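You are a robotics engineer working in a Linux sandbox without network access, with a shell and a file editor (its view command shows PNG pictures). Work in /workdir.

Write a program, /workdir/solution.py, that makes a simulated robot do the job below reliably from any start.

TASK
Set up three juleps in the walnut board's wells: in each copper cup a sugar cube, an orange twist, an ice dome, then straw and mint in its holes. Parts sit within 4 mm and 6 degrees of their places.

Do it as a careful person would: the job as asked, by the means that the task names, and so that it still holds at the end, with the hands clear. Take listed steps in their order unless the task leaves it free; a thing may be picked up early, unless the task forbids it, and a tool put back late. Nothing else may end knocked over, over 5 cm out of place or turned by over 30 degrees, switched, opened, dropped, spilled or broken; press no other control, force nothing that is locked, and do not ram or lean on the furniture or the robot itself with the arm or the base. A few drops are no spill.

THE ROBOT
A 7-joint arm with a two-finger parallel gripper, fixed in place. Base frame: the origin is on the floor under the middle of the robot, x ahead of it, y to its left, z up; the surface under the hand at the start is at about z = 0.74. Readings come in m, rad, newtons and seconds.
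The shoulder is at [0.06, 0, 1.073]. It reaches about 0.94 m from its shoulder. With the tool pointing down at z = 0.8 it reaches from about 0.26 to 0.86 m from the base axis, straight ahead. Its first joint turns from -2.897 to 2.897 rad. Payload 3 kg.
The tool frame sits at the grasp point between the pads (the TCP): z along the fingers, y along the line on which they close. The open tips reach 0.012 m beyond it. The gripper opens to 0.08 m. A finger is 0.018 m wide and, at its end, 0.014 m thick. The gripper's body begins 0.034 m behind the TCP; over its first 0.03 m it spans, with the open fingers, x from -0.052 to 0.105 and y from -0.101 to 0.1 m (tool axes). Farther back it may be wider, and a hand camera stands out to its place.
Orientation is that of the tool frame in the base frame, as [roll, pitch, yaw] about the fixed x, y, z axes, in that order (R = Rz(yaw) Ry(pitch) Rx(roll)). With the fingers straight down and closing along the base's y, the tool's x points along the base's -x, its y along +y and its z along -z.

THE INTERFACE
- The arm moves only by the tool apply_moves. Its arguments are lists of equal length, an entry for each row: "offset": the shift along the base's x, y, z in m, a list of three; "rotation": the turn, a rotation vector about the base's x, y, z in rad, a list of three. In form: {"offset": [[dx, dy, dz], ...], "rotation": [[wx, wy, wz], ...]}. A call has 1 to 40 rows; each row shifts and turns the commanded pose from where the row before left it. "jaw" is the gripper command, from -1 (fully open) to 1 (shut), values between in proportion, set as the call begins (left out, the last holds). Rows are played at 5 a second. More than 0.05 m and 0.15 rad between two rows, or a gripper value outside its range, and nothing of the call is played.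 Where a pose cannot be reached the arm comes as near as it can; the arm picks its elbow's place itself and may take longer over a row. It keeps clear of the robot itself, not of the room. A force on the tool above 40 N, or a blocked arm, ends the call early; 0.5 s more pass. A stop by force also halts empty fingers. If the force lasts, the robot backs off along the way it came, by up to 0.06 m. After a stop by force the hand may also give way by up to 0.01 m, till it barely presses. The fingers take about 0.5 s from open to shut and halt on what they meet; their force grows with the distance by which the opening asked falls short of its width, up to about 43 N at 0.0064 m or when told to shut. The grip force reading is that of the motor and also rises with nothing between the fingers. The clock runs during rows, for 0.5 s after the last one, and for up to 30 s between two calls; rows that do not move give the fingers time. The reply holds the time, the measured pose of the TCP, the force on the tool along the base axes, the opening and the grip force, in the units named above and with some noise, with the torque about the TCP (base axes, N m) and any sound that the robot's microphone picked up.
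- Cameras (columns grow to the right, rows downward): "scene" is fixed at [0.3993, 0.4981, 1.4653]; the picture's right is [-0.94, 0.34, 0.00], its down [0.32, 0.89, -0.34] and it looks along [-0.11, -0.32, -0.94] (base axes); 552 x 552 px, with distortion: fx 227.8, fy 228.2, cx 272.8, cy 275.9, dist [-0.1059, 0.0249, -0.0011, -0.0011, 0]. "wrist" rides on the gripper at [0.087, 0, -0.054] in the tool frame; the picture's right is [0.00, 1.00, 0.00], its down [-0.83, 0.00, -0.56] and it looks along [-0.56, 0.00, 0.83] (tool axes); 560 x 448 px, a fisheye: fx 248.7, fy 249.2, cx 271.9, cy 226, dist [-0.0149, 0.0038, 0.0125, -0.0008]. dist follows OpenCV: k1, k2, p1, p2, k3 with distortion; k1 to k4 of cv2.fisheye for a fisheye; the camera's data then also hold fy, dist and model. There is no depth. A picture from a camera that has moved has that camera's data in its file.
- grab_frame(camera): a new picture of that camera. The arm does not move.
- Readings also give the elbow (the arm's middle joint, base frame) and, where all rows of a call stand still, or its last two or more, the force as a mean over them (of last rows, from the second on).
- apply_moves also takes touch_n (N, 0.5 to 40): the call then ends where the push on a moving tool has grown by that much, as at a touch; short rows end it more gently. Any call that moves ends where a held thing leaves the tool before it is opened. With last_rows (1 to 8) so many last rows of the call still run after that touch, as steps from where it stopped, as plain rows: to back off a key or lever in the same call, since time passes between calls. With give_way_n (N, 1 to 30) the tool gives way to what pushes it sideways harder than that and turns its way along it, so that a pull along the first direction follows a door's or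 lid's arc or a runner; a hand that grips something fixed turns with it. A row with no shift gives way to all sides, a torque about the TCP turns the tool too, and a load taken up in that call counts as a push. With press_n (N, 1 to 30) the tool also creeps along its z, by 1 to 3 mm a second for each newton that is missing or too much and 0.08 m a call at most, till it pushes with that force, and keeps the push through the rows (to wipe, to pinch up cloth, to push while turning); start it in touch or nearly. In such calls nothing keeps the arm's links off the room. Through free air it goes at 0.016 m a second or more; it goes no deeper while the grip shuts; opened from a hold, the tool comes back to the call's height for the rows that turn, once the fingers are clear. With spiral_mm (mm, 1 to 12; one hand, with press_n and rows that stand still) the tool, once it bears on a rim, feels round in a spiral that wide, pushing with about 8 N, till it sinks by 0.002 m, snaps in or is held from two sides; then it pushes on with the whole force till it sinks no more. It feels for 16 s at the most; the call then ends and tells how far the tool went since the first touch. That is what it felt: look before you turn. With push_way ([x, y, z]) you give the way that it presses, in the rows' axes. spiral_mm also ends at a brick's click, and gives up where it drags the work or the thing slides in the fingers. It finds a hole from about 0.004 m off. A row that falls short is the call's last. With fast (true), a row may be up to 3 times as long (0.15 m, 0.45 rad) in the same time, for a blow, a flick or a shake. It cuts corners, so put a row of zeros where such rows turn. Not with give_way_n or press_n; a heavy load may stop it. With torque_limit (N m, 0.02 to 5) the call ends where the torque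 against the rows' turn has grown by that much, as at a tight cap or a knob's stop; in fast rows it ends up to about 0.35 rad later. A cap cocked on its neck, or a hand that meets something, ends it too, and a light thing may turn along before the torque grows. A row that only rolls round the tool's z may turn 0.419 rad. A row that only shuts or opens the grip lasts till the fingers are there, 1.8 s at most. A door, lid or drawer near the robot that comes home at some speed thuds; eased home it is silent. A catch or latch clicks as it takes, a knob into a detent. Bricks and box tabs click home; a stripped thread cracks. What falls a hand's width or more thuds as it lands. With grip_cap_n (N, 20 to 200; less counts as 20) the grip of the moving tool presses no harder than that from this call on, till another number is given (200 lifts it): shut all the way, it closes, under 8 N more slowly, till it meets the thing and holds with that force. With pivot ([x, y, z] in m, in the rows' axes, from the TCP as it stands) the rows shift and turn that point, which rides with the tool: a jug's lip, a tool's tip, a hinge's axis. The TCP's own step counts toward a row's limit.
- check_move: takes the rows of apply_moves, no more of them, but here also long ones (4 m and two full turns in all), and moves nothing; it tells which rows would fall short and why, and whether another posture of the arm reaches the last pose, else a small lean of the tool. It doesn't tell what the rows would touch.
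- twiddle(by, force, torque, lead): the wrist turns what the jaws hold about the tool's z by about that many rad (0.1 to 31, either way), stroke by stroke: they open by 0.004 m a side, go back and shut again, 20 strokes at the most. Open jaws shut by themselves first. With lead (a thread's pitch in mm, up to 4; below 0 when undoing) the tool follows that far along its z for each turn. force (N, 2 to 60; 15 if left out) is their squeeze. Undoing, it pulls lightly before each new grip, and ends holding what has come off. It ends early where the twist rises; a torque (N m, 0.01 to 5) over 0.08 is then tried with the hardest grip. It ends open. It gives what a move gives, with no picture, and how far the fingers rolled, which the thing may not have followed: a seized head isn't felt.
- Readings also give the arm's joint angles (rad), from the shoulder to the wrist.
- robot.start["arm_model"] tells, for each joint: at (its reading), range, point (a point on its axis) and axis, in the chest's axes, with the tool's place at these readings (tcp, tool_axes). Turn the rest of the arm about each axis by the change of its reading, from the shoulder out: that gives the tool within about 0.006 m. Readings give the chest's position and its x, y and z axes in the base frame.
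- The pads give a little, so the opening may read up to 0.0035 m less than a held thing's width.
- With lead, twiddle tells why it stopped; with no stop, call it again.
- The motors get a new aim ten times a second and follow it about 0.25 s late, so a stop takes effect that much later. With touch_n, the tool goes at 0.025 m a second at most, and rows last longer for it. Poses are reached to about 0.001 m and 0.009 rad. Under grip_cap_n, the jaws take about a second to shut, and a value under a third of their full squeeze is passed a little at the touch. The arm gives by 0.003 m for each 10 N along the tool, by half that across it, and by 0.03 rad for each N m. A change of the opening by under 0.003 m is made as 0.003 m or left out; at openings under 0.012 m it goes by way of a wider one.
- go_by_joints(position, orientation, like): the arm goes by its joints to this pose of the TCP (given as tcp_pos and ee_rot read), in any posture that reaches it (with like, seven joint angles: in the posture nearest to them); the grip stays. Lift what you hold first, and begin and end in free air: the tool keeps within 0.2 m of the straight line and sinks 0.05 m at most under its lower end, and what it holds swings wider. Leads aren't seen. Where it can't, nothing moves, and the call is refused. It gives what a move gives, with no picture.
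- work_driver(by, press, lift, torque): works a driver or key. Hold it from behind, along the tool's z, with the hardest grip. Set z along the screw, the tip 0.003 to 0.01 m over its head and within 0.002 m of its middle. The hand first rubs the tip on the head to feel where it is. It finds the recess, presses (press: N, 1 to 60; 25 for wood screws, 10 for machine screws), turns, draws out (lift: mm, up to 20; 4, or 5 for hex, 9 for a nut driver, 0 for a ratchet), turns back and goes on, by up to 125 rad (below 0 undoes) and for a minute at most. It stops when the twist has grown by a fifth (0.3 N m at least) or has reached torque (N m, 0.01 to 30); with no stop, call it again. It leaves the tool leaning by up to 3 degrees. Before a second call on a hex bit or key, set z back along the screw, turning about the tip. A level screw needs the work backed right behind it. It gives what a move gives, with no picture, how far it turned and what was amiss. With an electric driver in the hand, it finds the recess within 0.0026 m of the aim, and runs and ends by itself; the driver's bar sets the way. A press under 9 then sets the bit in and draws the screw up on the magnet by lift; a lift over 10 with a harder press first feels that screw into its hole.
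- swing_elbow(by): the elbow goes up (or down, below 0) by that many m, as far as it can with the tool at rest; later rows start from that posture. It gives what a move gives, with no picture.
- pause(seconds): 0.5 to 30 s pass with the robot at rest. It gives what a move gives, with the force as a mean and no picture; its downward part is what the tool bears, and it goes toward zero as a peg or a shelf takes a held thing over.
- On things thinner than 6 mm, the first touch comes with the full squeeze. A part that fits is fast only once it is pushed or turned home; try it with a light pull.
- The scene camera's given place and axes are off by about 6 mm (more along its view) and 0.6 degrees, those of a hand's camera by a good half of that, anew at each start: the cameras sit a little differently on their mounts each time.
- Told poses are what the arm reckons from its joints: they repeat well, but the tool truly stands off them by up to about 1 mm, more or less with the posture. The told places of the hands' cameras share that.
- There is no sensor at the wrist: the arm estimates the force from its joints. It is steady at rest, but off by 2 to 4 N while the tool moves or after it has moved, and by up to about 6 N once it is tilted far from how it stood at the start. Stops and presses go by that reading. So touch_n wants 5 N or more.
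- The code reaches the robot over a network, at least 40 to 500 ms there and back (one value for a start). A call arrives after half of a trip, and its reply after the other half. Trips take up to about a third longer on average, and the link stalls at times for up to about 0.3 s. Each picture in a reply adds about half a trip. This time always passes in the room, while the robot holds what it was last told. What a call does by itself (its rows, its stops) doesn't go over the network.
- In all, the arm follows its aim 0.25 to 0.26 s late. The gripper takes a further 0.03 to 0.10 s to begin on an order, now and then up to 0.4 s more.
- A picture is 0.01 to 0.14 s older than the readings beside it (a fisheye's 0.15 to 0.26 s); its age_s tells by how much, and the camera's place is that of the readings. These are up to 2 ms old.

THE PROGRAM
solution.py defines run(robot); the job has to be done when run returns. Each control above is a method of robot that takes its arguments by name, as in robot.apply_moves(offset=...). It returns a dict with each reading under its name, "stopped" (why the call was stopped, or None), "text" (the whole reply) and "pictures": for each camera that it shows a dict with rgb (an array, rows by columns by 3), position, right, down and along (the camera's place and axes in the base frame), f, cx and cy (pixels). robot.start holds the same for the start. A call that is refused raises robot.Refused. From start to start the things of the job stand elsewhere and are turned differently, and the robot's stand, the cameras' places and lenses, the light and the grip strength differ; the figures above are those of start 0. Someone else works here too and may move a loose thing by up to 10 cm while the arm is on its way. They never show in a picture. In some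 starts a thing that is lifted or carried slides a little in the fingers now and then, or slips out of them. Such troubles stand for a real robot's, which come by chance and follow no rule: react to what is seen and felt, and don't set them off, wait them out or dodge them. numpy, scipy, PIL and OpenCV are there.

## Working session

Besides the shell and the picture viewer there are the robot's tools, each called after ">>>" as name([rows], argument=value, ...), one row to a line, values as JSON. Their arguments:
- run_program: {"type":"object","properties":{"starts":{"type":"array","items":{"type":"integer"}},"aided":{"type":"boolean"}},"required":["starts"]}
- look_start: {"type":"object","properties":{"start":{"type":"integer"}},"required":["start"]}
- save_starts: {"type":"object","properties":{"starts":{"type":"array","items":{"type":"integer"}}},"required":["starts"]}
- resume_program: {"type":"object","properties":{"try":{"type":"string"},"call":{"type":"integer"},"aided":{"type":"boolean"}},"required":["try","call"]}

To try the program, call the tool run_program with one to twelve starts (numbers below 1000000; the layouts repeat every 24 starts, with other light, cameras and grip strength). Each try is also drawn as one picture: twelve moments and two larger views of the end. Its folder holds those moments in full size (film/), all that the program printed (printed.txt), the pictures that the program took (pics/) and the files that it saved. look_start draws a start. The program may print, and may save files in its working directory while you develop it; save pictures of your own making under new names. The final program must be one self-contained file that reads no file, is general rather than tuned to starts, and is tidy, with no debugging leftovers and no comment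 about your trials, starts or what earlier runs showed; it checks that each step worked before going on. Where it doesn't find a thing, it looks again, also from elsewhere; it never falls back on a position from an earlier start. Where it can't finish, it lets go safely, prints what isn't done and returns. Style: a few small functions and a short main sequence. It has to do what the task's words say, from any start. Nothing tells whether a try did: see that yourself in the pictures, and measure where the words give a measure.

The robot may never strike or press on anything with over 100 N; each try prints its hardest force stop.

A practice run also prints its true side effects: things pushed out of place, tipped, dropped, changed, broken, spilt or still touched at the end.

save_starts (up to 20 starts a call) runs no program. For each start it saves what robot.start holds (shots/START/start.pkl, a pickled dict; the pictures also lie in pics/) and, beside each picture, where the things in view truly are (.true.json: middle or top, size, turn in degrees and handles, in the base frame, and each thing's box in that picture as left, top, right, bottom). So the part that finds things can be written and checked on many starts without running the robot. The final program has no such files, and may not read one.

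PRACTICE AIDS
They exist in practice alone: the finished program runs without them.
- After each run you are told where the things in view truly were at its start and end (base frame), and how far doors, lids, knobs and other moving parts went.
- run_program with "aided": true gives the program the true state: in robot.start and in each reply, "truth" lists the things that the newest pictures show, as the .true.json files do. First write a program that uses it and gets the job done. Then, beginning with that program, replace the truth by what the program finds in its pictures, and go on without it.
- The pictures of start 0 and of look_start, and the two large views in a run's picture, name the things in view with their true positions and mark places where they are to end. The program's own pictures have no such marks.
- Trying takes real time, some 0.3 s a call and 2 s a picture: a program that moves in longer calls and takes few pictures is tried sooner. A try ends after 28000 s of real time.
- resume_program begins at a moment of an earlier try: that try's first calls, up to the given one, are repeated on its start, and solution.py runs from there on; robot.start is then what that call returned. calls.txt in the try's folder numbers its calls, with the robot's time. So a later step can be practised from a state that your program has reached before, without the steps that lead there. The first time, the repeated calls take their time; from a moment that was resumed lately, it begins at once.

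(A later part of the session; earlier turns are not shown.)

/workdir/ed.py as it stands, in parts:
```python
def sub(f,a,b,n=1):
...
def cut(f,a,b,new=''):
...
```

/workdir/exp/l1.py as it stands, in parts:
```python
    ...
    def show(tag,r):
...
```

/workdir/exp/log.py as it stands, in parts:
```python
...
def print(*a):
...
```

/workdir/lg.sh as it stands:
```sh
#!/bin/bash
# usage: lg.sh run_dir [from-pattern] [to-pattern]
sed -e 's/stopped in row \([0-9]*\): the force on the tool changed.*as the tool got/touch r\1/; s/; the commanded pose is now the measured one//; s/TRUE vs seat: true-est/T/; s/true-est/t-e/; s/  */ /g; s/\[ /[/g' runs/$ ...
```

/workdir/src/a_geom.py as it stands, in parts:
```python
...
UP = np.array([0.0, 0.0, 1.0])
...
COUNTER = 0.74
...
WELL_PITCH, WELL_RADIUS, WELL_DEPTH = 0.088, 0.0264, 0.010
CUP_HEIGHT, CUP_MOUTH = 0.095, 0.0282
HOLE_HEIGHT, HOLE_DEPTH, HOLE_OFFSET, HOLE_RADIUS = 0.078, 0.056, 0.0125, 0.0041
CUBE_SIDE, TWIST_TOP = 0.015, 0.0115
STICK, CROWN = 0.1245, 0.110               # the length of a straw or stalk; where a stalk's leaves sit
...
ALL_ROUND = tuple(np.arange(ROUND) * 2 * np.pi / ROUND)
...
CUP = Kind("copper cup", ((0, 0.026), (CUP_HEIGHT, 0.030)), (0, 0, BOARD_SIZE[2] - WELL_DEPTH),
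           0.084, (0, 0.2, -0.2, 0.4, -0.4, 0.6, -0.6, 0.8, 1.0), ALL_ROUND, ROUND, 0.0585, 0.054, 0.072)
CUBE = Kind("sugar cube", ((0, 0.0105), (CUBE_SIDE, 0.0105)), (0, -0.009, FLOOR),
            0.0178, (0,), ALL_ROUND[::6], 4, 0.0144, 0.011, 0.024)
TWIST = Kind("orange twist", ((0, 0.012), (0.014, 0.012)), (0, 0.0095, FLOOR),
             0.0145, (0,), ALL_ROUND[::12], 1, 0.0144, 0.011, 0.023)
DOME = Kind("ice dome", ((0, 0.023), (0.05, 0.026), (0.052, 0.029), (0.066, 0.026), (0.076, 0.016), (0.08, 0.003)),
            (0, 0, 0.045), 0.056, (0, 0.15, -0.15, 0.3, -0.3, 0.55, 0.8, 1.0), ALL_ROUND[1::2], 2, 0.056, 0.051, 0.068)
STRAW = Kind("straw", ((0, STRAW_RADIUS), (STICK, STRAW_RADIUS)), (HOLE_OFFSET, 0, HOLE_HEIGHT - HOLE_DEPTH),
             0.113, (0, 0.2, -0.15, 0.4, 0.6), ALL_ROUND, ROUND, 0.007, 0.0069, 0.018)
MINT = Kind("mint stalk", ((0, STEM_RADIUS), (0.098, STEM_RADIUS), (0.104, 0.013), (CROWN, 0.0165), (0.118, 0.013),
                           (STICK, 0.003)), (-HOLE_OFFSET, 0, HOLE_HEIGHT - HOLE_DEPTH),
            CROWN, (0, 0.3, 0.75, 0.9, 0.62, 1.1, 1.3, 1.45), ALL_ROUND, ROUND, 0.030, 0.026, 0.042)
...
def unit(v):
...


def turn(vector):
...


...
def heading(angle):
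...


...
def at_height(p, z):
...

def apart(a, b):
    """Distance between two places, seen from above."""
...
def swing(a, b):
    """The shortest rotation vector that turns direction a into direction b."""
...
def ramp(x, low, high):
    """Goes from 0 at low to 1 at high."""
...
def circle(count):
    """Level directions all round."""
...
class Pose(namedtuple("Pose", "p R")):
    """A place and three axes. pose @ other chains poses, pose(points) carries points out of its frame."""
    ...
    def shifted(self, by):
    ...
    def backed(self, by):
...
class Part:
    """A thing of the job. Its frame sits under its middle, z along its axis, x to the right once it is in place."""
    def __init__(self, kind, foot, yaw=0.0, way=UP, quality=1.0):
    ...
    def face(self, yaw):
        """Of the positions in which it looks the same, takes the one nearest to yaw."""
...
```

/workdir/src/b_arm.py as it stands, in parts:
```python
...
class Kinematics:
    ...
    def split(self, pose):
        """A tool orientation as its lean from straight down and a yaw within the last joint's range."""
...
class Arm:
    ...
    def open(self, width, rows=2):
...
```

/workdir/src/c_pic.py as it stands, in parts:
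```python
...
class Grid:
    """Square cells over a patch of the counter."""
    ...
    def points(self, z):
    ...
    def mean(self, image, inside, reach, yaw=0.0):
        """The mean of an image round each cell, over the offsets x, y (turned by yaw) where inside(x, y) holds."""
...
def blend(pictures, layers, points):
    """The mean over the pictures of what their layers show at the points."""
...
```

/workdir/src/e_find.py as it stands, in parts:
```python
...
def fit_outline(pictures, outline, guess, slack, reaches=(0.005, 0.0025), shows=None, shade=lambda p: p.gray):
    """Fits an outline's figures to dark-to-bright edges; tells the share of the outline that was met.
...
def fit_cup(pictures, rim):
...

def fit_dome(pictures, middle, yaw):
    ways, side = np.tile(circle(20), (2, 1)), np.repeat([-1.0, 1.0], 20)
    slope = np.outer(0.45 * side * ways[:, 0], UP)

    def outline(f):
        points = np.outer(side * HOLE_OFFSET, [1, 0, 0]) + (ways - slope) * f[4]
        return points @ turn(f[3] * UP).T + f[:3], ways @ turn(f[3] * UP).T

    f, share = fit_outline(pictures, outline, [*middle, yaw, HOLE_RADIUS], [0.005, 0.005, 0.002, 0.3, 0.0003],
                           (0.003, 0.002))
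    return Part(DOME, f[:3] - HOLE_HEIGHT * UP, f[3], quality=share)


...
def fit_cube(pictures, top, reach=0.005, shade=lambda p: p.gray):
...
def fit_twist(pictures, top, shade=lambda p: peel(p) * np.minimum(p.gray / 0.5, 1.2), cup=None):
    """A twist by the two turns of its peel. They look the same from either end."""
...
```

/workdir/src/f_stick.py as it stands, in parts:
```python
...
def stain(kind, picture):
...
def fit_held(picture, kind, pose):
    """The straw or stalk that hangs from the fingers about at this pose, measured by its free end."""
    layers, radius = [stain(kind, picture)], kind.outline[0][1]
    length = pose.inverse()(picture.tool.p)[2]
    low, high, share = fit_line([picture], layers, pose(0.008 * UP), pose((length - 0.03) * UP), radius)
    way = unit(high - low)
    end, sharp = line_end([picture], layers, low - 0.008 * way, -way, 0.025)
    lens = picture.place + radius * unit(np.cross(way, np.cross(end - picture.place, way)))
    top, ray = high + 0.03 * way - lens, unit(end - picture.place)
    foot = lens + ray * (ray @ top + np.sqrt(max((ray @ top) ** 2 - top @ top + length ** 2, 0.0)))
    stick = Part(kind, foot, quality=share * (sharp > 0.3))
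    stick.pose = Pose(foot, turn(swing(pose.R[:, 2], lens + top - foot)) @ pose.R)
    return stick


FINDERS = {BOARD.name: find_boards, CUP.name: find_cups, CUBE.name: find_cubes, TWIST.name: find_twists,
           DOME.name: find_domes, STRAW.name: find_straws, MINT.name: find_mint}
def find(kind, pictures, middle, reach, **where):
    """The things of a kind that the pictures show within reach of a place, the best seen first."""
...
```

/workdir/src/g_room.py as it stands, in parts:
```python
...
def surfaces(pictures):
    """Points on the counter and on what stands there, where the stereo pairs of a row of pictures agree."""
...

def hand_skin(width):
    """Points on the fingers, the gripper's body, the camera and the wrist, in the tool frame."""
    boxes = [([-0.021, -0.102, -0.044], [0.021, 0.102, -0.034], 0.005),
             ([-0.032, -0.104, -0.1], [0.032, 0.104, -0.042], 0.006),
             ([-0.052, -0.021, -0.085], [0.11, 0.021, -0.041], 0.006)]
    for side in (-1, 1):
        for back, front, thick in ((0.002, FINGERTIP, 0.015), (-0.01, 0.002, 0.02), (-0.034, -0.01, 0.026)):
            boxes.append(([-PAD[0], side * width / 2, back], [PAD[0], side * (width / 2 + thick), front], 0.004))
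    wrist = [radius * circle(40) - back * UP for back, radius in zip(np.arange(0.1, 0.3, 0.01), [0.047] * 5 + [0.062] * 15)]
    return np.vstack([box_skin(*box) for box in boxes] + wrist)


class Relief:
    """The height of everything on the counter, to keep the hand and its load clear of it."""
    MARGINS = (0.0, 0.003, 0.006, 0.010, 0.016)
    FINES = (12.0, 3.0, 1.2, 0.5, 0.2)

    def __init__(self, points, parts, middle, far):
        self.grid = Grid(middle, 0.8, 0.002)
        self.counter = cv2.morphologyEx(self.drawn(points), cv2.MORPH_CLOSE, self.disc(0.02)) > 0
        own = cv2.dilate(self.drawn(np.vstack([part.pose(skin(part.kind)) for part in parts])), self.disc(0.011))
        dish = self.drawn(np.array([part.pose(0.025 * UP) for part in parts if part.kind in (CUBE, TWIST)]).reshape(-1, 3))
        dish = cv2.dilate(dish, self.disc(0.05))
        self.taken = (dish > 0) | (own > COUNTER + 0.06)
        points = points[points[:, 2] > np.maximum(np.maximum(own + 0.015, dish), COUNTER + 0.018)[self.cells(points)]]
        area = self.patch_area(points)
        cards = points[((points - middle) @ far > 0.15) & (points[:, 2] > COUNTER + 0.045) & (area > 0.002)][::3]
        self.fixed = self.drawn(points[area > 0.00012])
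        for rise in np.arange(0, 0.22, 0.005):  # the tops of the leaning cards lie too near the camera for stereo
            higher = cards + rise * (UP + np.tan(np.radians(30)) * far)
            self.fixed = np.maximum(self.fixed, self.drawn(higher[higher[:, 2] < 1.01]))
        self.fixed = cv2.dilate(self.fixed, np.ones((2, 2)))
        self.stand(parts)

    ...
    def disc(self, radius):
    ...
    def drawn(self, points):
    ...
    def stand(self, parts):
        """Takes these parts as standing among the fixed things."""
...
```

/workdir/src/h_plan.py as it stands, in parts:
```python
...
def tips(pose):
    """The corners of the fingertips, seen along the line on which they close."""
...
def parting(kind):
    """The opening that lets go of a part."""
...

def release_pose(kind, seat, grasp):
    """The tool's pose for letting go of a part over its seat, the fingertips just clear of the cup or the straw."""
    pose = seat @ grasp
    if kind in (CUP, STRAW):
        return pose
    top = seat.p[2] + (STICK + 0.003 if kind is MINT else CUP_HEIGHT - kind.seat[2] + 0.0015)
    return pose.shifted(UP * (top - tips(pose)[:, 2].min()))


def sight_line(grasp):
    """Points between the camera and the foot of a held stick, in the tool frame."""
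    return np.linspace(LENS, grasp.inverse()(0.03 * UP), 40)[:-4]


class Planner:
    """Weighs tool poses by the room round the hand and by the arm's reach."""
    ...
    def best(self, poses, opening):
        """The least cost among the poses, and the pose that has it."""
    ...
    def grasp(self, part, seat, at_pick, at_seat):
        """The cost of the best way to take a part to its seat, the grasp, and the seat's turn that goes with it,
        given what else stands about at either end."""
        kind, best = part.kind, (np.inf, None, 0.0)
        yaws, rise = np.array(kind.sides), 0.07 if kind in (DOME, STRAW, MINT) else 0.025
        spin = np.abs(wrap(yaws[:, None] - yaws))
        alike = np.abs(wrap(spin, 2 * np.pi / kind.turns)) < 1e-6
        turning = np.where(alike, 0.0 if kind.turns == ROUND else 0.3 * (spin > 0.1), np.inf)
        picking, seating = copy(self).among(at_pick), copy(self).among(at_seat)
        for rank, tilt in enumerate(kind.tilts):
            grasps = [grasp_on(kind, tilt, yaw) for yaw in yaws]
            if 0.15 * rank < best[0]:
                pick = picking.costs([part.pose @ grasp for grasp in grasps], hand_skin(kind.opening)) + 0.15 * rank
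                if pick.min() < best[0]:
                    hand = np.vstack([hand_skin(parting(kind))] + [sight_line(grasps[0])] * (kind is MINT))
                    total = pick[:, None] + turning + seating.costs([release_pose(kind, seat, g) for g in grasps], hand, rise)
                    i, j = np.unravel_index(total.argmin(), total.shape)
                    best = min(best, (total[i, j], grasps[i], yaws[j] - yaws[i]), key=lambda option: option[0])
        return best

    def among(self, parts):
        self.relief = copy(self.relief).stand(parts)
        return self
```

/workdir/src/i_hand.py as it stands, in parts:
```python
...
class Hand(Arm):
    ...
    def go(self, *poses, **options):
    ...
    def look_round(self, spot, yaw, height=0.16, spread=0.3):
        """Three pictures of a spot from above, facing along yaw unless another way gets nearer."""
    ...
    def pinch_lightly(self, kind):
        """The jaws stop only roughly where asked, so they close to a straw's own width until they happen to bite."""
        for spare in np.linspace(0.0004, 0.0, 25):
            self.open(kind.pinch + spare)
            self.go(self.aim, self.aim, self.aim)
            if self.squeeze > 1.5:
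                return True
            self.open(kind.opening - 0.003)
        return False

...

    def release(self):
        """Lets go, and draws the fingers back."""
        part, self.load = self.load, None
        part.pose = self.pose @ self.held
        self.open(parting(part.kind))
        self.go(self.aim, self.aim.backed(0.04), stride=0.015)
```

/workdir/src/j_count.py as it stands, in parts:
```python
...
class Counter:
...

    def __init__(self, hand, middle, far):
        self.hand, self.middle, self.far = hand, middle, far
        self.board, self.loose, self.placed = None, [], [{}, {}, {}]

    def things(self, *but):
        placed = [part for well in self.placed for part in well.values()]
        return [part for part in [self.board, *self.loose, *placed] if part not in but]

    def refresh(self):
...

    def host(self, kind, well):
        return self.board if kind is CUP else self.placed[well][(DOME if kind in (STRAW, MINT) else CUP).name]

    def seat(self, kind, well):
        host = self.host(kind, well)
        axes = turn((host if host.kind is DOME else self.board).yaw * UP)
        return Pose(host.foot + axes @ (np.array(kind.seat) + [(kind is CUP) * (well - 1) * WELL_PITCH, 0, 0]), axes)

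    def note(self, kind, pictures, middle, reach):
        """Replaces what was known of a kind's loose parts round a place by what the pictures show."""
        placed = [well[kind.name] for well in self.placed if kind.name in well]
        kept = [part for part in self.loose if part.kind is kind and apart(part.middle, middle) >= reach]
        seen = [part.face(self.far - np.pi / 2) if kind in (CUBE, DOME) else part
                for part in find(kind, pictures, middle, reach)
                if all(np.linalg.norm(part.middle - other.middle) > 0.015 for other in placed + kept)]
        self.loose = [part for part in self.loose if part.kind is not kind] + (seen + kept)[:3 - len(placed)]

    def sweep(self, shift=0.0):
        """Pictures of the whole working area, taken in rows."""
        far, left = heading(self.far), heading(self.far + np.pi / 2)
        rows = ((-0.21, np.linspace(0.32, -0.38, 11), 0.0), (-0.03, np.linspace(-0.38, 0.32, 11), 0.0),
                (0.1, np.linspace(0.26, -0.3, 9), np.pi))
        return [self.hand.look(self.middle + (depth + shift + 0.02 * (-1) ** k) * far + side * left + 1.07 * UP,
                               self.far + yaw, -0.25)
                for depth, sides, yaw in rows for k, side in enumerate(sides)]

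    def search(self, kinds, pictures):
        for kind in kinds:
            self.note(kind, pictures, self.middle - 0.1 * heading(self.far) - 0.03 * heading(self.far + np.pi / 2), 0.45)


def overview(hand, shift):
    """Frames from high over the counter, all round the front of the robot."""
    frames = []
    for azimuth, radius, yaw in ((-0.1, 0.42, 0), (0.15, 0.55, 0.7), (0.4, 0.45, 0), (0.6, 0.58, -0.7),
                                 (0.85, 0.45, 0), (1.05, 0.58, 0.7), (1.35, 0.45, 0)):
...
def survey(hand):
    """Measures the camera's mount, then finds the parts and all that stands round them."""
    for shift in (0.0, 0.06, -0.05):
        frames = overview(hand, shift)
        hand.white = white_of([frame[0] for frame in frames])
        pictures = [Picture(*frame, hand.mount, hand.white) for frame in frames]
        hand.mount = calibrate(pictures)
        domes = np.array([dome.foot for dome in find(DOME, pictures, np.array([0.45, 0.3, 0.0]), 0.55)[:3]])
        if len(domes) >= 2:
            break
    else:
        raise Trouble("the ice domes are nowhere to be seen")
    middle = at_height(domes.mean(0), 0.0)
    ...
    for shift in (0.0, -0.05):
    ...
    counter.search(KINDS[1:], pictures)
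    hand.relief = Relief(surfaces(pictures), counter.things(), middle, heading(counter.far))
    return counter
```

```bash
cd /workdir/toy && cat > scan.py <<'E'
import mujoco,numpy as np,pickle,time
from scipy.spatial.transform import Rotation as Ro
def model(dt,tc,dr,mu,cone,imp,solimp,condim,noslip,floor,th,cupm,native,mass):
    walls=''.join(f'<geom type="box" size="0.001 0.0055 0.0475" pos="{0.027*np.cos(a)} {0.027*np.sin(a)} 0.0475" quat="{" ".join(map(str,np.roll((Ro.from_rotvec([0,0,a])*Ro.from_rotvec([0,0.042,0])).as_quat(),1)))}" mass="{cupm/20}" contype="2" conaffinity="0"/>' for a in np.arange(16)*np.pi/8)
    g={'cyl':f'<geom type="cylinder" size="0.025 {th/2}"','box':f'<geom type="box" size="0.02 0.02 {th/2}"'}[floor]
    return mujoco.MjModel.from_xml_string(f'''<mujoco><option timestep="{dt}" cone="{cone}" impratio="{imp}" noslip_iterations="{noslip}" integrator="implicitfast"><flag multiccd="enable" nativeccd="{native}"/></option>
<default><geom solref="{tc} {dr}" solimp="{solimp}" friction="{mu} 0.005 0.0001" condim="{condim}"/></default>
<worldbody><geom type="box" size="1 1 0.02" pos="0 0 -0.02"/><body><freejoint/>{g} pos="0 0 {th/2}" mass="{cupm/5}"/>{walls}</body><body pos="0.009 0 0.1"><freejoint/><geom type="box" size="0.0075 0.0075 0.0075" mass="{mass}" conaffinity="3"/></body></worldbody></mujoco>''')
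def drop(m,tv,h,x=0.009,w=(0,0,0)):
    d=mujoco.MjData(m); d.qpos[7]=x; d.qpos[9]=h; d.qvel[9:12]=w
    d.qpos[10:14]=np.roll(Ro.from_rotvec(tv).as_quat(),1)
    mujoco.mj_step(m,d,int(0.55/m.opt.timestep))
    R=Ro.from_quat(np.roll(d.qpos[10:14],-1)).as_matrix()
    return d.qpos[7]-x-d.qpos[0],d.qpos[8]-d.qpos[1],np.degrees(np.arctan2(R[1,0],R[0,0])),np.degrees(np.arccos(np.clip(R[2,2],-1,1)))
def stat(o): return int(((np.hypot(o[:,0],o[:,1])<0.0035)&(abs(o[:,2])<5)&(o[:,3]<5)).sum()),int((o[:,3]>5).sum())
if __name__=='__main__':
    rng=np.random.default_rng(0); c=lambda *a:a[rng.integers(len(a))]; t=time.time(); out=[]
    while time.time()-t<150:
        k=dict(dt=c(0.001,0.002,0.002,0.004,0.005),tc=c(0.002,0.004,0.005,0.008,0.01,0.02),dr=c(1,1,1,0.5,0.7),mu=c(0.4,0.6,0.8,1.0),cone=c('elliptic','pyramidal'),imp=c(1,10,20),solimp=c('0.9 0.95 0.001','0.95 0.99 0.001','0.998 0.998 0.001'),condim=c(3,4),noslip=c(0,0,5),floor=c('cyl','box'),th=c(0.003,0.004),cupm=c(0.02,0.05,0.12),native=c('enable','enable','disable'),mass=c(0.003,0.004,0.01))
        m=model(**k)
        a=stat(np.array([drop(m,np.array([0.057,0.057*c(1,-1),0])+rng.normal(0,0.002,3),h) for h in 0.098+np.arange(10)*0.00026]))
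        if a[1]<6: continue
        b=stat(np.array([drop(m,rng.normal(0,0.0004,3),h) for h in 0.098+np.arange(10)*0.00026]))
        e=stat(np.array([drop(m,rng.normal(0,0.003,3),h) for h in 0.098+np.arange(10)*0.00026]))
        out.append((k,a,b,e))
        if b[0]>=5: print(*k.values(),a,b,e)
    pickle.dump(out,open('scan.pkl','wb')); print(len(out))
E
python3 scan.py 2>&1 | tail -45
```

```text
0.005 0.002 0.5 0.8 elliptic 20 0.998 0.998 0.001 3 5 box 0.004 0.02 enable 0.003 (0, 9) (5, 5) (5, 4)
0.001 0.004 0.5 0.6 elliptic 20 0.95 0.99 0.001 3 5 cyl 0.004 0.05 enable 0.01 (1, 6) (10, 0) (4, 6)
0.002 0.002 0.7 0.8 pyramidal 20 0.95 0.99 0.001 3 0 cyl 0.004 0.05 enable 0.004 (1, 8) (8, 0) (2, 6)
0.002 0.005 0.5 0.8 pyramidal 10 0.998 0.998 0.001 4 0 cyl 0.004 0.12 enable 0.003 (1, 7) (9, 0) (3, 7)
0.002 0.002 0.7 0.4 pyramidal 1 0.9 0.95 0.001 3 5 box 0.003 0.12 enable 0.01 (0, 6) (10, 0) (5, 0)
0.001 0.004 0.5 0.4 pyramidal 1 0.95 0.99 0.001 4 0 cyl 0.004 0.02 disable 0.003 (0, 9) (7, 0) (1, 6)
0.001 0.002 0.7 0.8 elliptic 10 0.9 0.95 0.001 3 0 cyl 0.003 0.02 enable 0.01 (0, 6) (9, 0) (0, 4)
0.002 0.002 0.5 1.0 pyramidal 10 0.95 0.99 0.001 3 0 box 0.003 0.05 disable 0.004 (0, 8) (6, 3) (5, 4)
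0.004 0.004 0.5 0.8 elliptic 10 0.998 0.998 0.001 4 0 cyl 0.004 0.12 enable 0.01 (0, 9) (5, 5) (2, 8)
0.004 0.004 0.7 0.6 elliptic 1 0.998 0.998 0.001 4 0 cyl 0.004 0.05 enable 0.004 (0, 9) (8, 1) (2, 5)
0.001 0.002 0.7 1.0 elliptic 10 0.95 0.99 0.001 3 5 cyl 0.003 0.02 disable 0.003 (3, 7) (7, 1) (4, 5)
0.004 0.005 0.7 0.6 elliptic 20 0.998 0.998 0.001 4 0 cyl 0.004 0.05 enable 0.003 (0, 10) (8, 1) (3, 6)
0.004 0.004 0.7 0.8 pyramidal 1 0.95 0.99 0.001 3 5 cyl 0.004 0.02 enable 0.004 (0, 9) (7, 0) (1, 4)
0.002 0.002 0.5 0.6 pyramidal 20 0.998 0.998 0.001 3 5 cyl 0.004 0.05 enable 0.01 (0, 10) (5, 5) (2, 8)
0.002 0.005 0.5 0.8 pyramidal 10 0.9 0.95 0.001 4 0 cyl 0.003 0.05 enable 0.004 (3, 6) (7, 1) (2, 6)
0.004 0.004 0.7 1.0 pyramidal 1 0.95 0.99 0.001 3 0 cyl 0.004 0.05 enable 0.003 (0, 8) (10, 0) (3, 6)
0.001 0.005 0.5 1.0 pyramidal 10 0.998 0.998 0.001 4 0 cyl 0.003 0.02 enable 0.01 (0, 8) (10, 0) (1, 5)
0.001 0.005 0.5 1.0 elliptic 20 0.998 0.998 0.001 3 0 cyl 0.004 0.05 enable 0.01 (3, 7) (10, 0) (6, 4)
0.004 0.002 0.5 1.0 elliptic 10 0.95 0.99 0.001 4 0 box 0.003 0.02 disable 0.004 (2, 8) (5, 5) (3, 7)
0.004 0.005 0.7 0.6 pyramidal 10 0.95 0.99 0.001 4 0 cyl 0.003 0.12 enable 0.004 (0, 6) (6, 2) (3, 7)
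0.002 0.002 0.5 1.0 elliptic 10 0.95 0.99 0.001 3 0 cyl 0.004 0.02 disable 0.004 (0, 10) (6, 3) (1, 6)
0.005 0.008 0.7 0.8 pyramidal 20 0.95 0.99 0.001 3 5 cyl 0.004 0.05 enable 0.004 (1, 6) (5, 1) (3, 5)
0.002 0.002 0.7 1.0 pyramidal 10 0.95 0.99 0.001 4 0 cyl 0.004 0.05 enable 0.01 (3, 7) (9, 1) (6, 3)
0.002 0.004 0.7 1.0 pyramidal 10 0.95 0.99 0.001 4 5 cyl 0.003 0.12 enable 0.004 (2, 7) (7, 0) (4, 4)
0.004 0.005 0.7 0.4 elliptic 10 0.9 0.95 0.001 4 0 cyl 0.004 0.02 enable 0.003 (0, 10) (6, 0) (0, 8)
0.001 0.002 0.7 1.0 pyramidal 1 0.9 0.95 0.001 3 5 cyl 0.003 0.12 enable 0.004 (2, 6) (7, 0) (3, 5)
0.002 0.004 0.5 1.0 elliptic 1 0.998 0.998 0.001 4 0 box 0.003 0.12 disable 0.004 (3, 6) (7, 3) (5, 5)
0.002 0.004 0.7 0.6 pyramidal 20 0.998 0.998 0.001 4 0 cyl 0.004 0.05 enable 0.003 (1, 8) (10, 0) (3, 6)
0.001 0.002 0.7 0.8 elliptic 20 0.95 0.99 0.001 4 0 cyl 0.003 0.12 enable 0.004 (1, 6) (10, 0) (3, 5)
0.002 0.005 0.5 0.6 pyramidal 1 0.9 0.95 0.001 4 5 cyl 0.003 0.05 disable 0.003 (0, 6) (5, 0) (1, 6)
0.004 0.005 0.7 0.6 pyramidal 20 0.9 0.95 0.001 4 0 cyl 0.003 0.05 enable 0.003 (1, 7) (5, 4) (0, 7)
0.002 0.004 0.5 1.0 elliptic 20 0.95 0.99 0.001 4 0 cyl 0.003 0.12 enable 0.01 (0, 9) (8, 2) (0, 8)
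0.002 0.004 0.7 1.0 pyramidal 1 0.998 0.998 0.001 3 5 cyl 0.004 0.02 enable 0.01 (2, 7) (10, 0) (3, 7)
0.001 0.004 0.5 0.4 elliptic 20 0.95 0.99 0.001 3 0 cyl 0.004 0.12 enable 0.003 (0, 7) (10, 0) (3, 6)
0.002 0.002 0.7 1.0 pyramidal 1 0.9 0.95 0.001 3 5 cyl 0.004 0.05 enable 0.01 (2, 6) (6, 0) (2, 7)
0.005 0.005 0.5 0.6 elliptic 10 0.998 0.998 0.001 4 0 box 0.004 0.02 enable 0.004 (0, 10) (5, 5) (3, 7)
0.002 0.005 0.5 0.8 pyramidal 1 0.9 0.95 0.001 4 5 cyl 0.004 0.02 enable 0.004 (3, 7) (9, 0) (1, 8)
0.004 0.01 0.5 0.6 elliptic 1 0.9 0.95 0.001 4 5 cyl 0.004 0.05 enable 0.003 (0, 6) (7, 1) (4, 4)
0.004 0.002 0.5 0.6 pyramidal 10 0.95 0.99 0.001 3 0 box 0.004 0.12 disable 0.004 (0, 7) (6, 3) (5, 4)
0.004 0.005 0.7 0.6 pyramidal 10 0.9 0.95 0.001 3 0 box 0.003 0.02 enable 0.003 (2, 7) (10, 0) (9, 0)
0.002 0.004 0.7 0.8 elliptic 20 0.998 0.998 0.001 3 0 cyl 0.004 0.12 enable 0.003 (3, 6) (10, 0) (1, 8)
0.004 0.005 0.7 0.4 pyramidal 20 0.95 0.99 0.001 3 0 cyl 0.003 0.12 enable 0.01 (0, 7) (7, 1) (3, 4)
0.002 0.004 0.7 0.4 pyramidal 1 0.95 0.99 0.001 4 5 box 0.004 0.05 enable 0.01 (0, 7) (10, 0) (10, 0)
0.001 0.002 0.7 1.0 elliptic 10 0.95 0.99 0.001 3 5 cyl 0.003 0.05 disable 0.01 (3, 6) (9, 1) (2, 6)
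318
```

```bash
cd /workdir && cat t30.py | head -70; cat t32.py; ./lg.sh 039_start81 | head -40
```

```text
from dev import *
ims=[]
for s in (72,73,74,78,79,81,82):
    r=Run(f'039_start{s}'); out={}
    for f in r.sel('fetch/take'):
        kind=[k for k in KINDS if k.name==f['step'][0]][0]
        if kind in (STRAW,MINT): continue
        P=[p for p in map(true_part,f['truth']) if p and p.kind is kind]; tgt=f['p']+0.04*f['R'][:,2]
        if not P: continue
        p=min(P,key=lambda p:apart(p.foot,tgt)); pic=[r.pic(f)]
        if apart(p.foot,tgt)>0.012: p=Part(kind,at_height(tgt,p.foot[2]),p.yaw); tag='MOVED'
        else: tag=''
        q={CUP.name:lambda:fit_cup(pic,p.pose(CUP_HEIGHT*UP)),DOME.name:lambda:fit_dome(pic,p.pose(HOLE_HEIGHT*UP),p.yaw),CUBE.name:lambda:fit_cube(pic,p.pose(CUBE_SIDE*UP)),TWIST.name:lambda:fit_twist(pic,p.pose(TWIST_TOP*UP))}[kind.name]()
        out.setdefault(kind.name[-5:],[]).append('%s%.2f/%.0f'%(tag,q.quality,apart(q.foot,p.foot)*1e3))
    print(s,' | '.join(k+' '+' '.join(v[:7]) for k,v in out.items()))
    for f in r.sel('set_in','cup')[:1]+r.sel('fetch','cup')[:1]:
        pic=r.pic(f); im=pic.rgb.copy()
        for u in pic.pixels((pic.tool@Pose(*f['held']))(np.vstack([0.026*circle(40),0.03*circle(40)+0.095*UP]))): cv2.circle(im,tuple(int(x) for x in u),1,(0,255,0),-1)
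        ims.append(label(cv2.resize(im[100:400,130:430],None,fx=1.2,fy=1.2),s))
save('a.png',tile(ims[:12],4))
from dev import *
R={}
for s,F,seat,t in pickle.load(open('/tmp/tw.pkl','rb')):
    r=R.setdefault(s,None) or Run(f'039_start{s}'); R[s]=r; P=[r.pic(f) for f in F]; seat=Pose(*seat); cup=Part(CUP,seat([0,-0.0095,-0.004]))
    q=fit_in_cup(TWIST,P,cup,seat); c=fit_in_cup(CUBE,P,cup,seat)
    print(s,'q %.2f'%q.quality,(t['centre']-q.foot)[:2]@seat.R[:2,:2]*1e3,'dyaw %.0f'%np.degrees(wrap(np.radians(t['yaw'])-q.yaw,np.pi)),t['tilt'],'cube q %.2f'%c.quality,seat.inverse()(c.foot)[:2]*1e3)
import json
out=[]
for s in range(24):
    fs=glob.glob(f'shots/{s}/pics/*.true.json')
    T=[t for f in fs for t in (lambda j:j if isinstance(j,list) else j.get('things',j))(json.load(open(f)))]
    d=[t['yaw'] for t in T if 'dome' in t['name']]; w=[t['yaw'] for t in T if 'twist' in t['name']]
    out.append((s,[int(np.degrees(wrap(np.radians(x-d[0])))) for x in w][:3] if d else w))
print(out)
114  survey mount [-4.4 0.7 -5.3 -4.8 1.8 -2.3] [('cup', 3), ('cube', 3), ('twist', 3), ('dome', 3), ('straw', 3), ('mint', 3)] board 45
114  FIT copper cup 2
114  plan [239. 718.6 786.8] 0.1 tilt 0.00
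114  plan [72. 624.5 787.3] 0.1 tilt 0.00
114  plan [308.3 775.6 786.5] 0.5 tilt 0.20
124  close t-e [-0.9 0.1 -1.7] yaw -2 tilt 0
134  STOP fetch stopped in row 3: the held thing left the tool [-0.8, 0.4, -2.5] [0.2394, 0.7199, 0.8749]
134  PRINT a copper cup slipped from the fingers
147  plan [71.7 625. 787.4] 0.1 tilt 0.00
147  plan [308.6 775.9 786.4] 0.5 tilt 0.20
157  close t-e [0.3 0.6 -0.9] yaw 2 tilt 0
167  STOP fetch stopped in row 3: the held thing left the tool [-0.8, -0.2, 0.1] [0.072, 0.6247, 0.8718]
167  PRINT a copper cup slipped from the fingers
180  plan [306.1 773.8 788.2] 0.3 tilt 0.20
190  close t-e [0.4 -0.9 -0.8] yaw 1 tilt 0
197  PRINT the fingers missed a copper cup
197  plan [307.6 775.9 787.8] 0.3 tilt 0.20
216  PRINT a copper cup has been moved
216  plan [390.7 781.9 787.4] 2.5 tilt 0.40
226  close t-e [0.6 -1.1 -0.7] yaw 1 tilt 0
238  held fetch off [-0.5 0.5 -0.5] tilt 0/0 yaw 1 w 57.4 f 18.6 level [0.7 1.4]
241  held set_in off [-1.3 0.1 0.3] tilt 0/0 yaw 1 w 57.4 f 18.3 level [-0.6 -2.4]
243  settle [-0.3 0.1]
246  held set_in off [-1. 0.5 -0.2] tilt 0/0 yaw 1 w 57.4 f 18.6 level [-0.4 -0.4]
258  inspect copper cup 2 T [1. 0.6 -0.5] yaw 1 tilt 0 | seen foot [0.9 -0. 0. ] mid [0.9 -0. 0. ] yaw 1.7 tilt 0.0 q 0.93
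258  FIT copper cup 1
351  PRINT a copper cup had to be looked for
697  PRINT the arm was stopped on its way
790  PRINT a copper cup had to be looked for
790  PRINT not done: the copper cup of julep 2
790  FIT copper cup 0
883  PRINT a copper cup had to be looked for
1046  PRINT the arm was stopped on its way
1139  PRINT a copper cup had to be looked for
1325  PRINT not done: the copper cup of julep 1
1325  FIT sugar cube 2
1325  plan [533.2 431. 750.5] 3.2 tilt 0.00
1325  plan [466.6 364.4 750.7] 2.7 tilt 0.00
1325  plan [499.9 397.6 750.6] 4.9 tilt 0.00
1335  close t-e [0.4 0.3 -0.3] yaw 0 tilt 0
```

```bash
cd /workdir && cat exp/m5.py; tail -n 32 runs/041_start17/printed.txt | cut -c1-150; cat exp/s4.py; tail -n 12 runs/040_start48/printed.txt | cut -c1-200
```

```text
def run(robot):
    h=resumed(robot); h.open(0.045); h.move(Pose(at_height(h.aim.p,1.05),h.aim.R))
    h.mount=np.array([-0.0009,-0.002,0.0044,-0.0028,-0.0006,-0.0028]); h.white=np.array([238.,209,186])
    seat=Pose(np.array([0.5598,0.2187,0.819]),turn(np.radians(-88)*UP)); S=seat.inverse()
    def tr():
        t=truth_near(robot,'mint',seat.p); return t and '%s t%d'%(S(t['centre'])[:2]*1e3,t['tilt'])
    def see():
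        h.open(0.06)
        M=fit_planted(MINT,[h.look(seat.p+0.205*UP-0.1*heading(y),y,0.3) for y in (-0.8,0.75,2.3)],seat.p)
        print('    seen foot',S(M.foot)[:2]*1e3,'mouth',S(M.pose(0.056*UP))[:2]*1e3,'tilt %.1f q %.2f'%(np.degrees(np.arccos(M.way[2])),M.quality),tr()); return M
    M=see(); first=True
    for dz,steps in TRIALS:
        if M.quality<0.6: break
        print(dz,steps)
        g=grasp_on(MINT,0,np.pi/2-M.yaw); G=M.pose@g
        h.open(0.042); h.move(Pose(at_height(h.aim.p,1.0),h.aim.R),G.backed(0.06)); h.move(G.backed(0.01)); h.move(G); h.move(G)
        h.grip(M,g)
        def goal(z): 
            now=h.pose@h.held
            return Pose(seat.p+z*UP,turn(swing(now.R[:,2],UP))@now.R)@h.held.inverse()
        h.move(goal(0.003),stride=0.004); h.move(goal(0.09),stride=0.015)
        for _ in range(2):
            pic=h.snap(); st=fit_held(pic,MINT,pic.tool@h.held); print('    held moved',(st.foot-(pic.tool@h.held).p)@pic.tool.R*1e3,'q %.2f'%st.quality)
            h.held=pic.tool.inverse()@st.pose; h.move(goal(0.09))
        print('    air',tr())
        h.move(goal(0.062)); h.settle(seat); h.move(goal(0.004),stride=0.01); h.settle(seat)
        h.move(h.aim.shifted(UP*(seat.p[2]+dz*1e-3-(h.pose@h.held).p[2]))); h.move(h.aim)
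        now=h.pose@h.held; print('    est foot',S(now.p)*1e3,'mouth',S(now(0.056*UP))[:2]*1e3,'w %.1f f %.1f'%(h.width*1e3,h.squeeze),tr())
        h.load=None; w=h.width
        for s in steps:
            h.open(w+s*1e-3); h.move(h.aim); print('      open w %.1f f %.1f'%(h.width*1e3,h.squeeze),tr())
        h.move(h.aim.backed(0.05),stride=0.015); M=see()
TRIALS=[(0,(12,)),(0,(1.2,12)),(1,(1.2,12)),(-1,(1.2,12)),(0,(-0.3,2.7,12)),(2,(1.2,12)),(0,(1.2,12)),(0,(12,))]
    air [-0.2  2.2] t1
    est foot [ 0.   0.  -0.2] mouth [ 0.4 -0.1] w 30.0 f 11.3 [ 0.7 -0.8] t1
      open w 29.2 f 21.9 [ 0.7 -0.8] t1
      open w 32.2 f 0.0 [-3.3 -0.7] t6
      open w 42.2 f 0.1 [-3.3 -0.7] t6
    seen foot [2.6 0. ] mouth [-2.6 -0.2] tilt 5.3 q 1.00 [-3.3 -0.7] t6
2 (1.2, 12)
    held moved [-2.1  3.3 -0. ] q 0.98
    held moved [ 0.3  0.5 -0. ] q 1.00
    air [-1.2  2.2] t1
    est foot [ 0.  -0.4  1.2] mouth [ 0.6 -0.6] w 29.6 f 10.3 [ 1.6 -3.9] t3
      open w 31.1 f 0.9 [-0.4 -2.8] t3
      open w 42.2 f 0.1 [-3.3 -0.7] t8
    seen foot [ 3.  -5.3] mouth [-2.9 -0.5] tilt 7.8 q 1.00 [-3.3 -0.7] t8
0 (1.2, 12)
    held moved [-5.2  1.  -0.1] q 0.98
    held moved [-0.   0.2 -0. ] q 1.00
    air [-2.2  4.3] t2
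Traceback (most recent call last):
  File "solution.py", line 1644, in run
    h.move(goal(0.062)); h.settle(seat); h.move(goal(0.004),stride=0.01); h.settle(seat)
                                                                          ~~~~~~~~^^^^^^
  File "solution.py", line 1205, in settle
    self.go(self.aim.shifted(np.clip(0.8 * miss, -0.002, 0.002) * [1, 1, 0]))
    ~~~~~~~^^^^^^^^^^^^^^^^^^^^^^^^^^^^^^^^^^^^^^^^^^^^^^^^^^^^^^^^^^^^^^^^^^
  File "solution.py", line 1158, in go
    raise Trouble(f"a {self.load.kind.name} slipped from the fingers")
<run_path>.Trouble: a mint stalk slipped from the fingers
def run(robot):
    h=Hand(robot); h.white=np.array([238.,209,186])
    T=[]
    for az in (0.0,0.4,0.8):
        h.move(Pose(np.array([0.06,0,1.1])+0.55*heading(az),facing(az))); T+=robot.grab_frame(camera='wrist')['truth']
    S=[]
    for t in T:
        if 'black paper straw' in t['name'] and all(apart(t['centre'],s)>0.01 for s in S): S.append(np.array(t['centre']))
    for c,force in zip(S,(5,9,14)):
        top=at_height(c,0.746+0.113); G=Pose(top,facing(h.joints.azimuth(top)))
        h.open(0.018); h.move(G.shifted(0.1*UP)); h.move(G.shifted(0.03*UP)); h.move(G)
        r=robot.twiddle(by=-0.1,force=force,lead=-0.1); print(force,r['text'][:900]); h.read(r); h.aim=h.pose
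        print('after',h.pose.p-G.p,turn_vector(h.pose.R@G.R.T),h.width,h.squeeze)
        for dz in (0,0.02,0.02,0):
            h.move(h.aim.shifted(dz*UP),h.aim.shifted(dz*UP)); t=truth_near(robot,'black paper',top); print('  ',h.pose.p[2],h.width,h.squeeze,t and (t['centre'],t['tilt']))
        h.move(G.shifted(0.002*UP)); h.open(0.018); h.move(G.shifted(0.1*UP))
finger_force: 0.0
joint angles: [0.62, 0.927, 0.052, 1.192, -0.051, 1.021, -0.079]
elbow: [0.3031, 0.179, 1.1969]
chest position: [-0.0, 0.0001, 1.0729]
chest axes: [[1.0, 0.0, 0.0], [0.0, 1.0, 0.0], [0.0, 0.0, 1.0]]
fingers rolled: -0.105
strokes: 1
after [0. 0. 0.] [ 0.  -0.   0.1] 0.0116 0.0
   0.8602 0.0116 0.1 ([0.664, 0.466, 0.809], 3)
   0.88 0.0116 0.0 ([0.663, 0.464, 0.809], 1)
   0.9 0.0116 0.1 ([0.664, 0.463, 0.809], 1)
   0.9 0.0116 0.1 ([0.663, 0.463, 0.809], 1)
```

```bash
cd /workdir && grep -v "^ *File\|^Trace" runs/041_start17/printed.txt | head -48 | cut -c1-130
```

```text
    seen foot [ 3.4 -2.9] mouth [-2.1  2.8] tilt 8.1 q 1.00 [-3.2  3.3] t8
0 (12,)
    held moved [-3.5 -0.3 -0. ] q 0.97
    held moved [-0.1 -0.2 -0. ] q 0.97
    air [1.7 0.1] t2
    est foot [0.5 0.3 0.5] mouth [0.8 0.4] w 30.0 f 12.8 [1.7 0.1] t1
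      open w 42.2 f 0.0 [-3.3  1.3] t6
    seen foot [ 3.2 -0.4] mouth [-2.2  0.8] tilt 5.7 q 1.00 [-3.3  1.3] t6
0 (1.2, 12)
    held moved [-2.2  1.2 -0. ] q 0.96
    held moved [-0.1 -0.  -0. ] q 0.98
    air [0.7 1.2] t1
    est foot [ 0.  -0.4 -0. ] mouth [ 0.3 -0.4] w 30.0 f 12.2 [ 0.7 -0.8] t1
      open w 31.4 f 1.8 [-3.3 -0.7] t6
      open w 41.4 f 0.0 [-3.3 -0.7] t6
    seen foot [ 3.2 -1.4] mouth [-2.3 -0.3] tilt 5.7 q 1.00 [-3.3 -0.7] t6
1 (1.2, 12)
    held moved [-2.3  1.  -0. ] q 0.97
    held moved [-0.3  0.1 -0. ] q 0.98
    air [-0.3  1.2] t2
    est foot [0.  0.9 1.2] mouth [0.1 0.7] w 30.0 f 12.7 [0.7 0.2] t1
      open w 31.4 f 1.9 [-3.3 -0.7] t6
      open w 42.5 f 0.0 [-3.3 -0.7] t6
    seen foot [ 2.7 -1.7] mouth [-2.5 -0.4] tilt 5.5 q 1.00 [-3.3 -0.7] t6
-1 (1.2, 12)
    held moved [-2.1  2.1 -0. ] q 0.97
    held moved [-0.3  0.  -0. ] q 0.98
    air [0.8 2.2] t1
    est foot [-0.3  0.2 -0. ] mouth [ 0.  -0.3] w 30.0 f 12.7 [ 0.7 -0.8] t1
      open w 31.4 f 0.6 [-3.3 -0.7] t6
      open w 42.2 f 0.1 [-3.3 -0.7] t6
    seen foot [2.4 0.1] mouth [-2.7 -0.4] tilt 5.3 q 1.00 [-3.3 -0.7] t6
0 (-0.3, 2.7, 12)
    held moved [-1.8  1.9 -0. ] q 0.98
    held moved [-0.3  0.2 -0. ] q 1.00
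    air [-0.2  2.2] t1
    est foot [ 0.   0.  -0.2] mouth [ 0.4 -0.1] w 30.0 f 11.3 [ 0.7 -0.8] t1
      open w 29.2 f 21.9 [ 0.7 -0.8] t1
      open w 32.2 f 0.0 [-3.3 -0.7] t6
      open w 42.2 f 0.1 [-3.3 -0.7] t6
    seen foot [2.6 0. ] mouth [-2.6 -0.2] tilt 5.3 q 1.00 [-3.3 -0.7] t6
2 (1.2, 12)
    held moved [-2.1  3.3 -0. ] q 0.98
    held moved [ 0.3  0.5 -0. ] q 1.00
    air [-1.2  2.2] t1
    est foot [ 0.  -0.4  1.2] mouth [ 0.6 -0.6] w 29.6 f 10.3 [ 1.6 -3.9] t3
      open w 31.1 f 0.9 [-0.4 -2.8] t3
      open w 42.2 f 0.1 [-3.3 -0.7] t8
```

```bash
cd /workdir && cat > /tmp/e.py <<'E'
import sys; sys.path.insert(0,'/workdir')
from ed import *
# planner: among() gives a copy
sub('h_plan.py','picking, seating = copy(self).among(at_pick), copy(self).among(at_seat)','picking, seating = self.among(at_pick), self.among(at_seat)')
cut('h_plan.py','    def among(self, parts):',None,'''    def among(self, parts):
        """A planner for which these parts stand about."""
        planner = copy(self)
        planner.relief = copy(self.relief).stand(parts)
        return planner
''')
cut('h_plan.py','def release_pose','def sight_line','''def release_pose(kind, seat, grasp):
    """The tool's pose for letting go of a part over its seat, the fingertips just clear of the cup or the straw."""
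    pose = seat @ grasp
    if kind in (CUP, STRAW) or (kind is MINT and abs(pose.R[:, 0] @ seat.R[:, 0]) > 0.99):
        return pose
    top = seat.p[2] + (STICK + 0.003 if kind is MINT else CUP_HEIGHT - kind.seat[2] + 0.0015)
    return pose.shifted(UP * (top - tips(pose)[:, 2].min()))


''')
# relief knows plain marble
sub('g_room.py','''    def __init__(self, points, parts, middle, far):
        self.grid = Grid(middle, 0.8, 0.002)
        self.counter = cv2.morphologyEx(self.drawn(points), cv2.MORPH_CLOSE, self.disc(0.02)) > 0
''','''    def __init__(self, points, plain, parts, middle, far):
        self.grid = Grid(middle, self.REACH, 0.002)
        self.counter = cv2.morphologyEx(self.drawn(points), cv2.MORPH_CLOSE, self.disc(0.02)) > 0
        self.counter &= cv2.resize(plain, self.counter.shape) > 0.5
''')
sub('g_room.py','''    MARGINS =''','''    REACH = 0.8
    MARGINS =''')
sub('g_room.py','''def hand_skin(''','''def plain_marble(pictures, middle):
    """A map of where the counter shows bright and without colour."""
    return blend(pictures, (ramp(p.light, -0.75, -0.45) * ramp(np.hypot(p.red, p.blue), 0.2, 0.12) for p in pictures),
                 Grid(middle, Relief.REACH, 0.004).points(COUNTER))


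def hand_skin(''')
sub('e_find.py','''def fit_dome(''','''def fit_held_cup(picture, pose):
    """The cup that hangs from the fingers about at this pose, measured by the edge of its foot."""
    ways = circle(72)
    ways = ways[ways @ unit(at_height(picture.place - pose.p, 0.0)) > 0.35]
    f, share = fit_outline([picture], lambda f: (at_height(f, pose.p[2]) + ways * f[2], ways), [*pose.p[:2], CUP_FOOT],
                           [0.01, 0.01, 0.0003], (0.008, 0.003), shade=lambda p: 0.5 * ramp(p.red - p.blue, 0.45, 0.05))
    return hung(CUP, pose, at_height(f, pose.p[2]), pose(CUP.grip * UP), share)


def hung(kind, pose, foot, upper, quality):
    """A part turned from a pose, no more than it takes to have its axis run from foot through upper."""
    part = Part(kind, foot, quality=quality)
    part.pose = Pose(foot, turn(swing(pose.R[:, 2], upper - foot)) @ pose.R)
    return part


def fit_dome(''')
cut('f_stick.py','    stick = Part(kind, foot, quality=share * (sharp > 0.3))','FINDERS =','''    return hung(kind, pose, foot, lens + top, share * (sharp > 0.3))


def still_shows(picture, part):
    """Tells whether a picture from just over a part shows it where it is thought to be."""
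    kind = part.kind
    if kind in (STRAW, MINT):
        line = part.pose(np.outer(np.linspace(0.06, 0.115, 12), UP))
        return blend([picture], [cv2.dilate(stain(kind, picture), np.ones((7, 7)))], line).mean() > 0.5
    if part.way[2] < 0.9:
        return True
    seen, least = {CUP: lambda: (fit_cup([picture], part.pose(CUP_HEIGHT * UP)), 0.55),
                   DOME: lambda: (fit_dome([picture], part.pose(HOLE_HEIGHT * UP), part.yaw), 0.6),
                   CUBE: lambda: (fit_cube([picture], part.pose(CUBE_SIDE * UP)), 0.6),
                   TWIST: lambda: (fit_twist([picture], part.pose(TWIST_TOP * UP)), 0.35)}[kind]()
    return seen.quality > least and apart(seen.foot, part.foot) < 0.004


''')
sub('a_geom.py','CUP_HEIGHT, CUP_MOUTH = 0.095, 0.0282','CUP_HEIGHT, CUP_MOUTH, CUP_FOOT = 0.095, 0.0282, 0.0245')
sub('i_hand.py','if self.squeeze > 1.5:','if self.squeeze > 1.1:')
cut('i_hand.py','    def release(self):',None,'''    def release(self):
        """Lets go, and draws the fingers back. A stalk is first loosened, so that it can't fall sideways."""
        part, self.load = self.load, None
        part.pose = self.pose @ self.held
        if part.kind is MINT:
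            self.open(self.width + 0.0012, rows=4)
        self.open(parting(part.kind))
        self.go(self.aim, self.aim.backed(0.04), stride=0.015)
''')
cut('j_count.py','    def __init__(self, hand, middle, far):','    def things','''    def __init__(self, hand, middle, far):
        self.hand, self.middle, self.far = hand, middle, far
        self.board, self.loose, self.placed = None, [], [{}, {}, {}]
        self.planner = None

''')
cut('j_count.py','    def host(','    def sweep','''    def host(self, kind, well):
        """What carries a part of this kind, or None while that is missing."""
        return self.board if kind is CUP else self.placed[well].get(DOME if kind in (STRAW, MINT) else CUP)

    def seat(self, kind, well):
        host = self.host(kind, well)
        axes = turn((host if host.kind is DOME else self.board).yaw * UP)
        return Pose(host.foot + axes @ (np.array(kind.seat) + [(kind is CUP) * (well - 1) * WELL_PITCH, 0, 0]), axes)

    def plan(self, part, seat, host=None):
        """The cost of taking a part to a seat, the grasp, and the turn of the seat that goes with it."""
        open_host = host if part.kind in (CUBE, TWIST, DOME) else None
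        return self.planner.grasp(part, seat, self.things(part), self.things(part, open_host))

    def choose(self, poses, part):
        """The cost of the best of the tool's poses at a part, and that pose."""
        return self.planner.among(self.things(part)).best(poses, part.kind.opening)

    def note(self, kind, pictures, middle, reach):
        """Replaces what was known of a kind's loose parts round a place by what the pictures show."""
        placed = [well[kind] for well in self.placed if kind in well]
        kept = [part for part in self.loose if part.kind is kind and apart(part.middle, middle) >= reach]
        seen = [part.face(self.far - np.pi / 2) if kind in (CUBE, TWIST, DOME) else part
                for part in find(kind, pictures, middle, reach)
                if all(np.linalg.norm(part.middle - other.middle) > 0.015 for other in placed + kept)]
        self.loose = [part for part in self.loose if part.kind is not kind] + (seen + kept)[:3 - len(placed)]

    def look_about(self, kind, spot):
        """Looks for the loose parts of a kind round a place where one has got to."""
        self.hand.open(0.06)
        pictures = self.hand.look_round(at_height(spot, COUNTER), self.hand.joints.split(self.hand.aim)[1], 0.28)
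        self.note(kind, pictures, spot, 0.17)
        self.refresh()

''')
sub('j_count.py','''    hand.relief = Relief(surfaces(pictures), counter.things(), middle, heading(counter.far))
''','''    hand.relief = Relief(surfaces(pictures), plain_marble(pictures, middle), counter.things(), middle,
                         heading(counter.far))
    counter.planner = Planner(hand.joints, hand.relief)
''')
sub('a_geom.py','0.0145, (0,), ALL_ROUND[::12], 1, 0.0144','0.0145, (0,), ALL_ROUND[::12], 2, 0.0144')
E
python3 /tmp/e.py; grep -n "turns" src/*.py | cut -c1-170
```

```text
src/a_geom.py:35:# sides: the yaws at which it can be gripped. turns: in how many positions round its axis it looks the same.
src/a_geom.py:37:Kind = namedtuple("Kind", "name outline seat grip tilts sides turns width pinch opening")
src/a_geom.py:99:    """The shortest rotation vector that turns direction a into direction b."""
src/a_geom.py:168:        self.pose = self.pose.spun(yaw + wrap(self.yaw - yaw, 2 * np.pi / self.kind.turns) - self.yaw)
src/e_find.py:185:    """A twist by the two turns of its peel. They look the same from either end."""
src/h_plan.py:90:        alike = np.abs(wrap(spin, 2 * np.pi / kind.turns)) < 1e-6
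src/h_plan.py:91:        turning = np.where(alike, 0.0 if kind.turns == ROUND else 0.3 * (spin > 0.1), np.inf)
src/k_job.py:33:    part.pose = seen[0].pose.spun(spin - wrap(spin, 2 * np.pi / kind.turns) * (kind.turns != ROUND))
src/k_job.py:172:    turned = 0.0 if part.kind.turns == ROUND else wrap(part.yaw - bearing(seat.R[:, 0]), 2 * np.pi / part.kind.turns)
```

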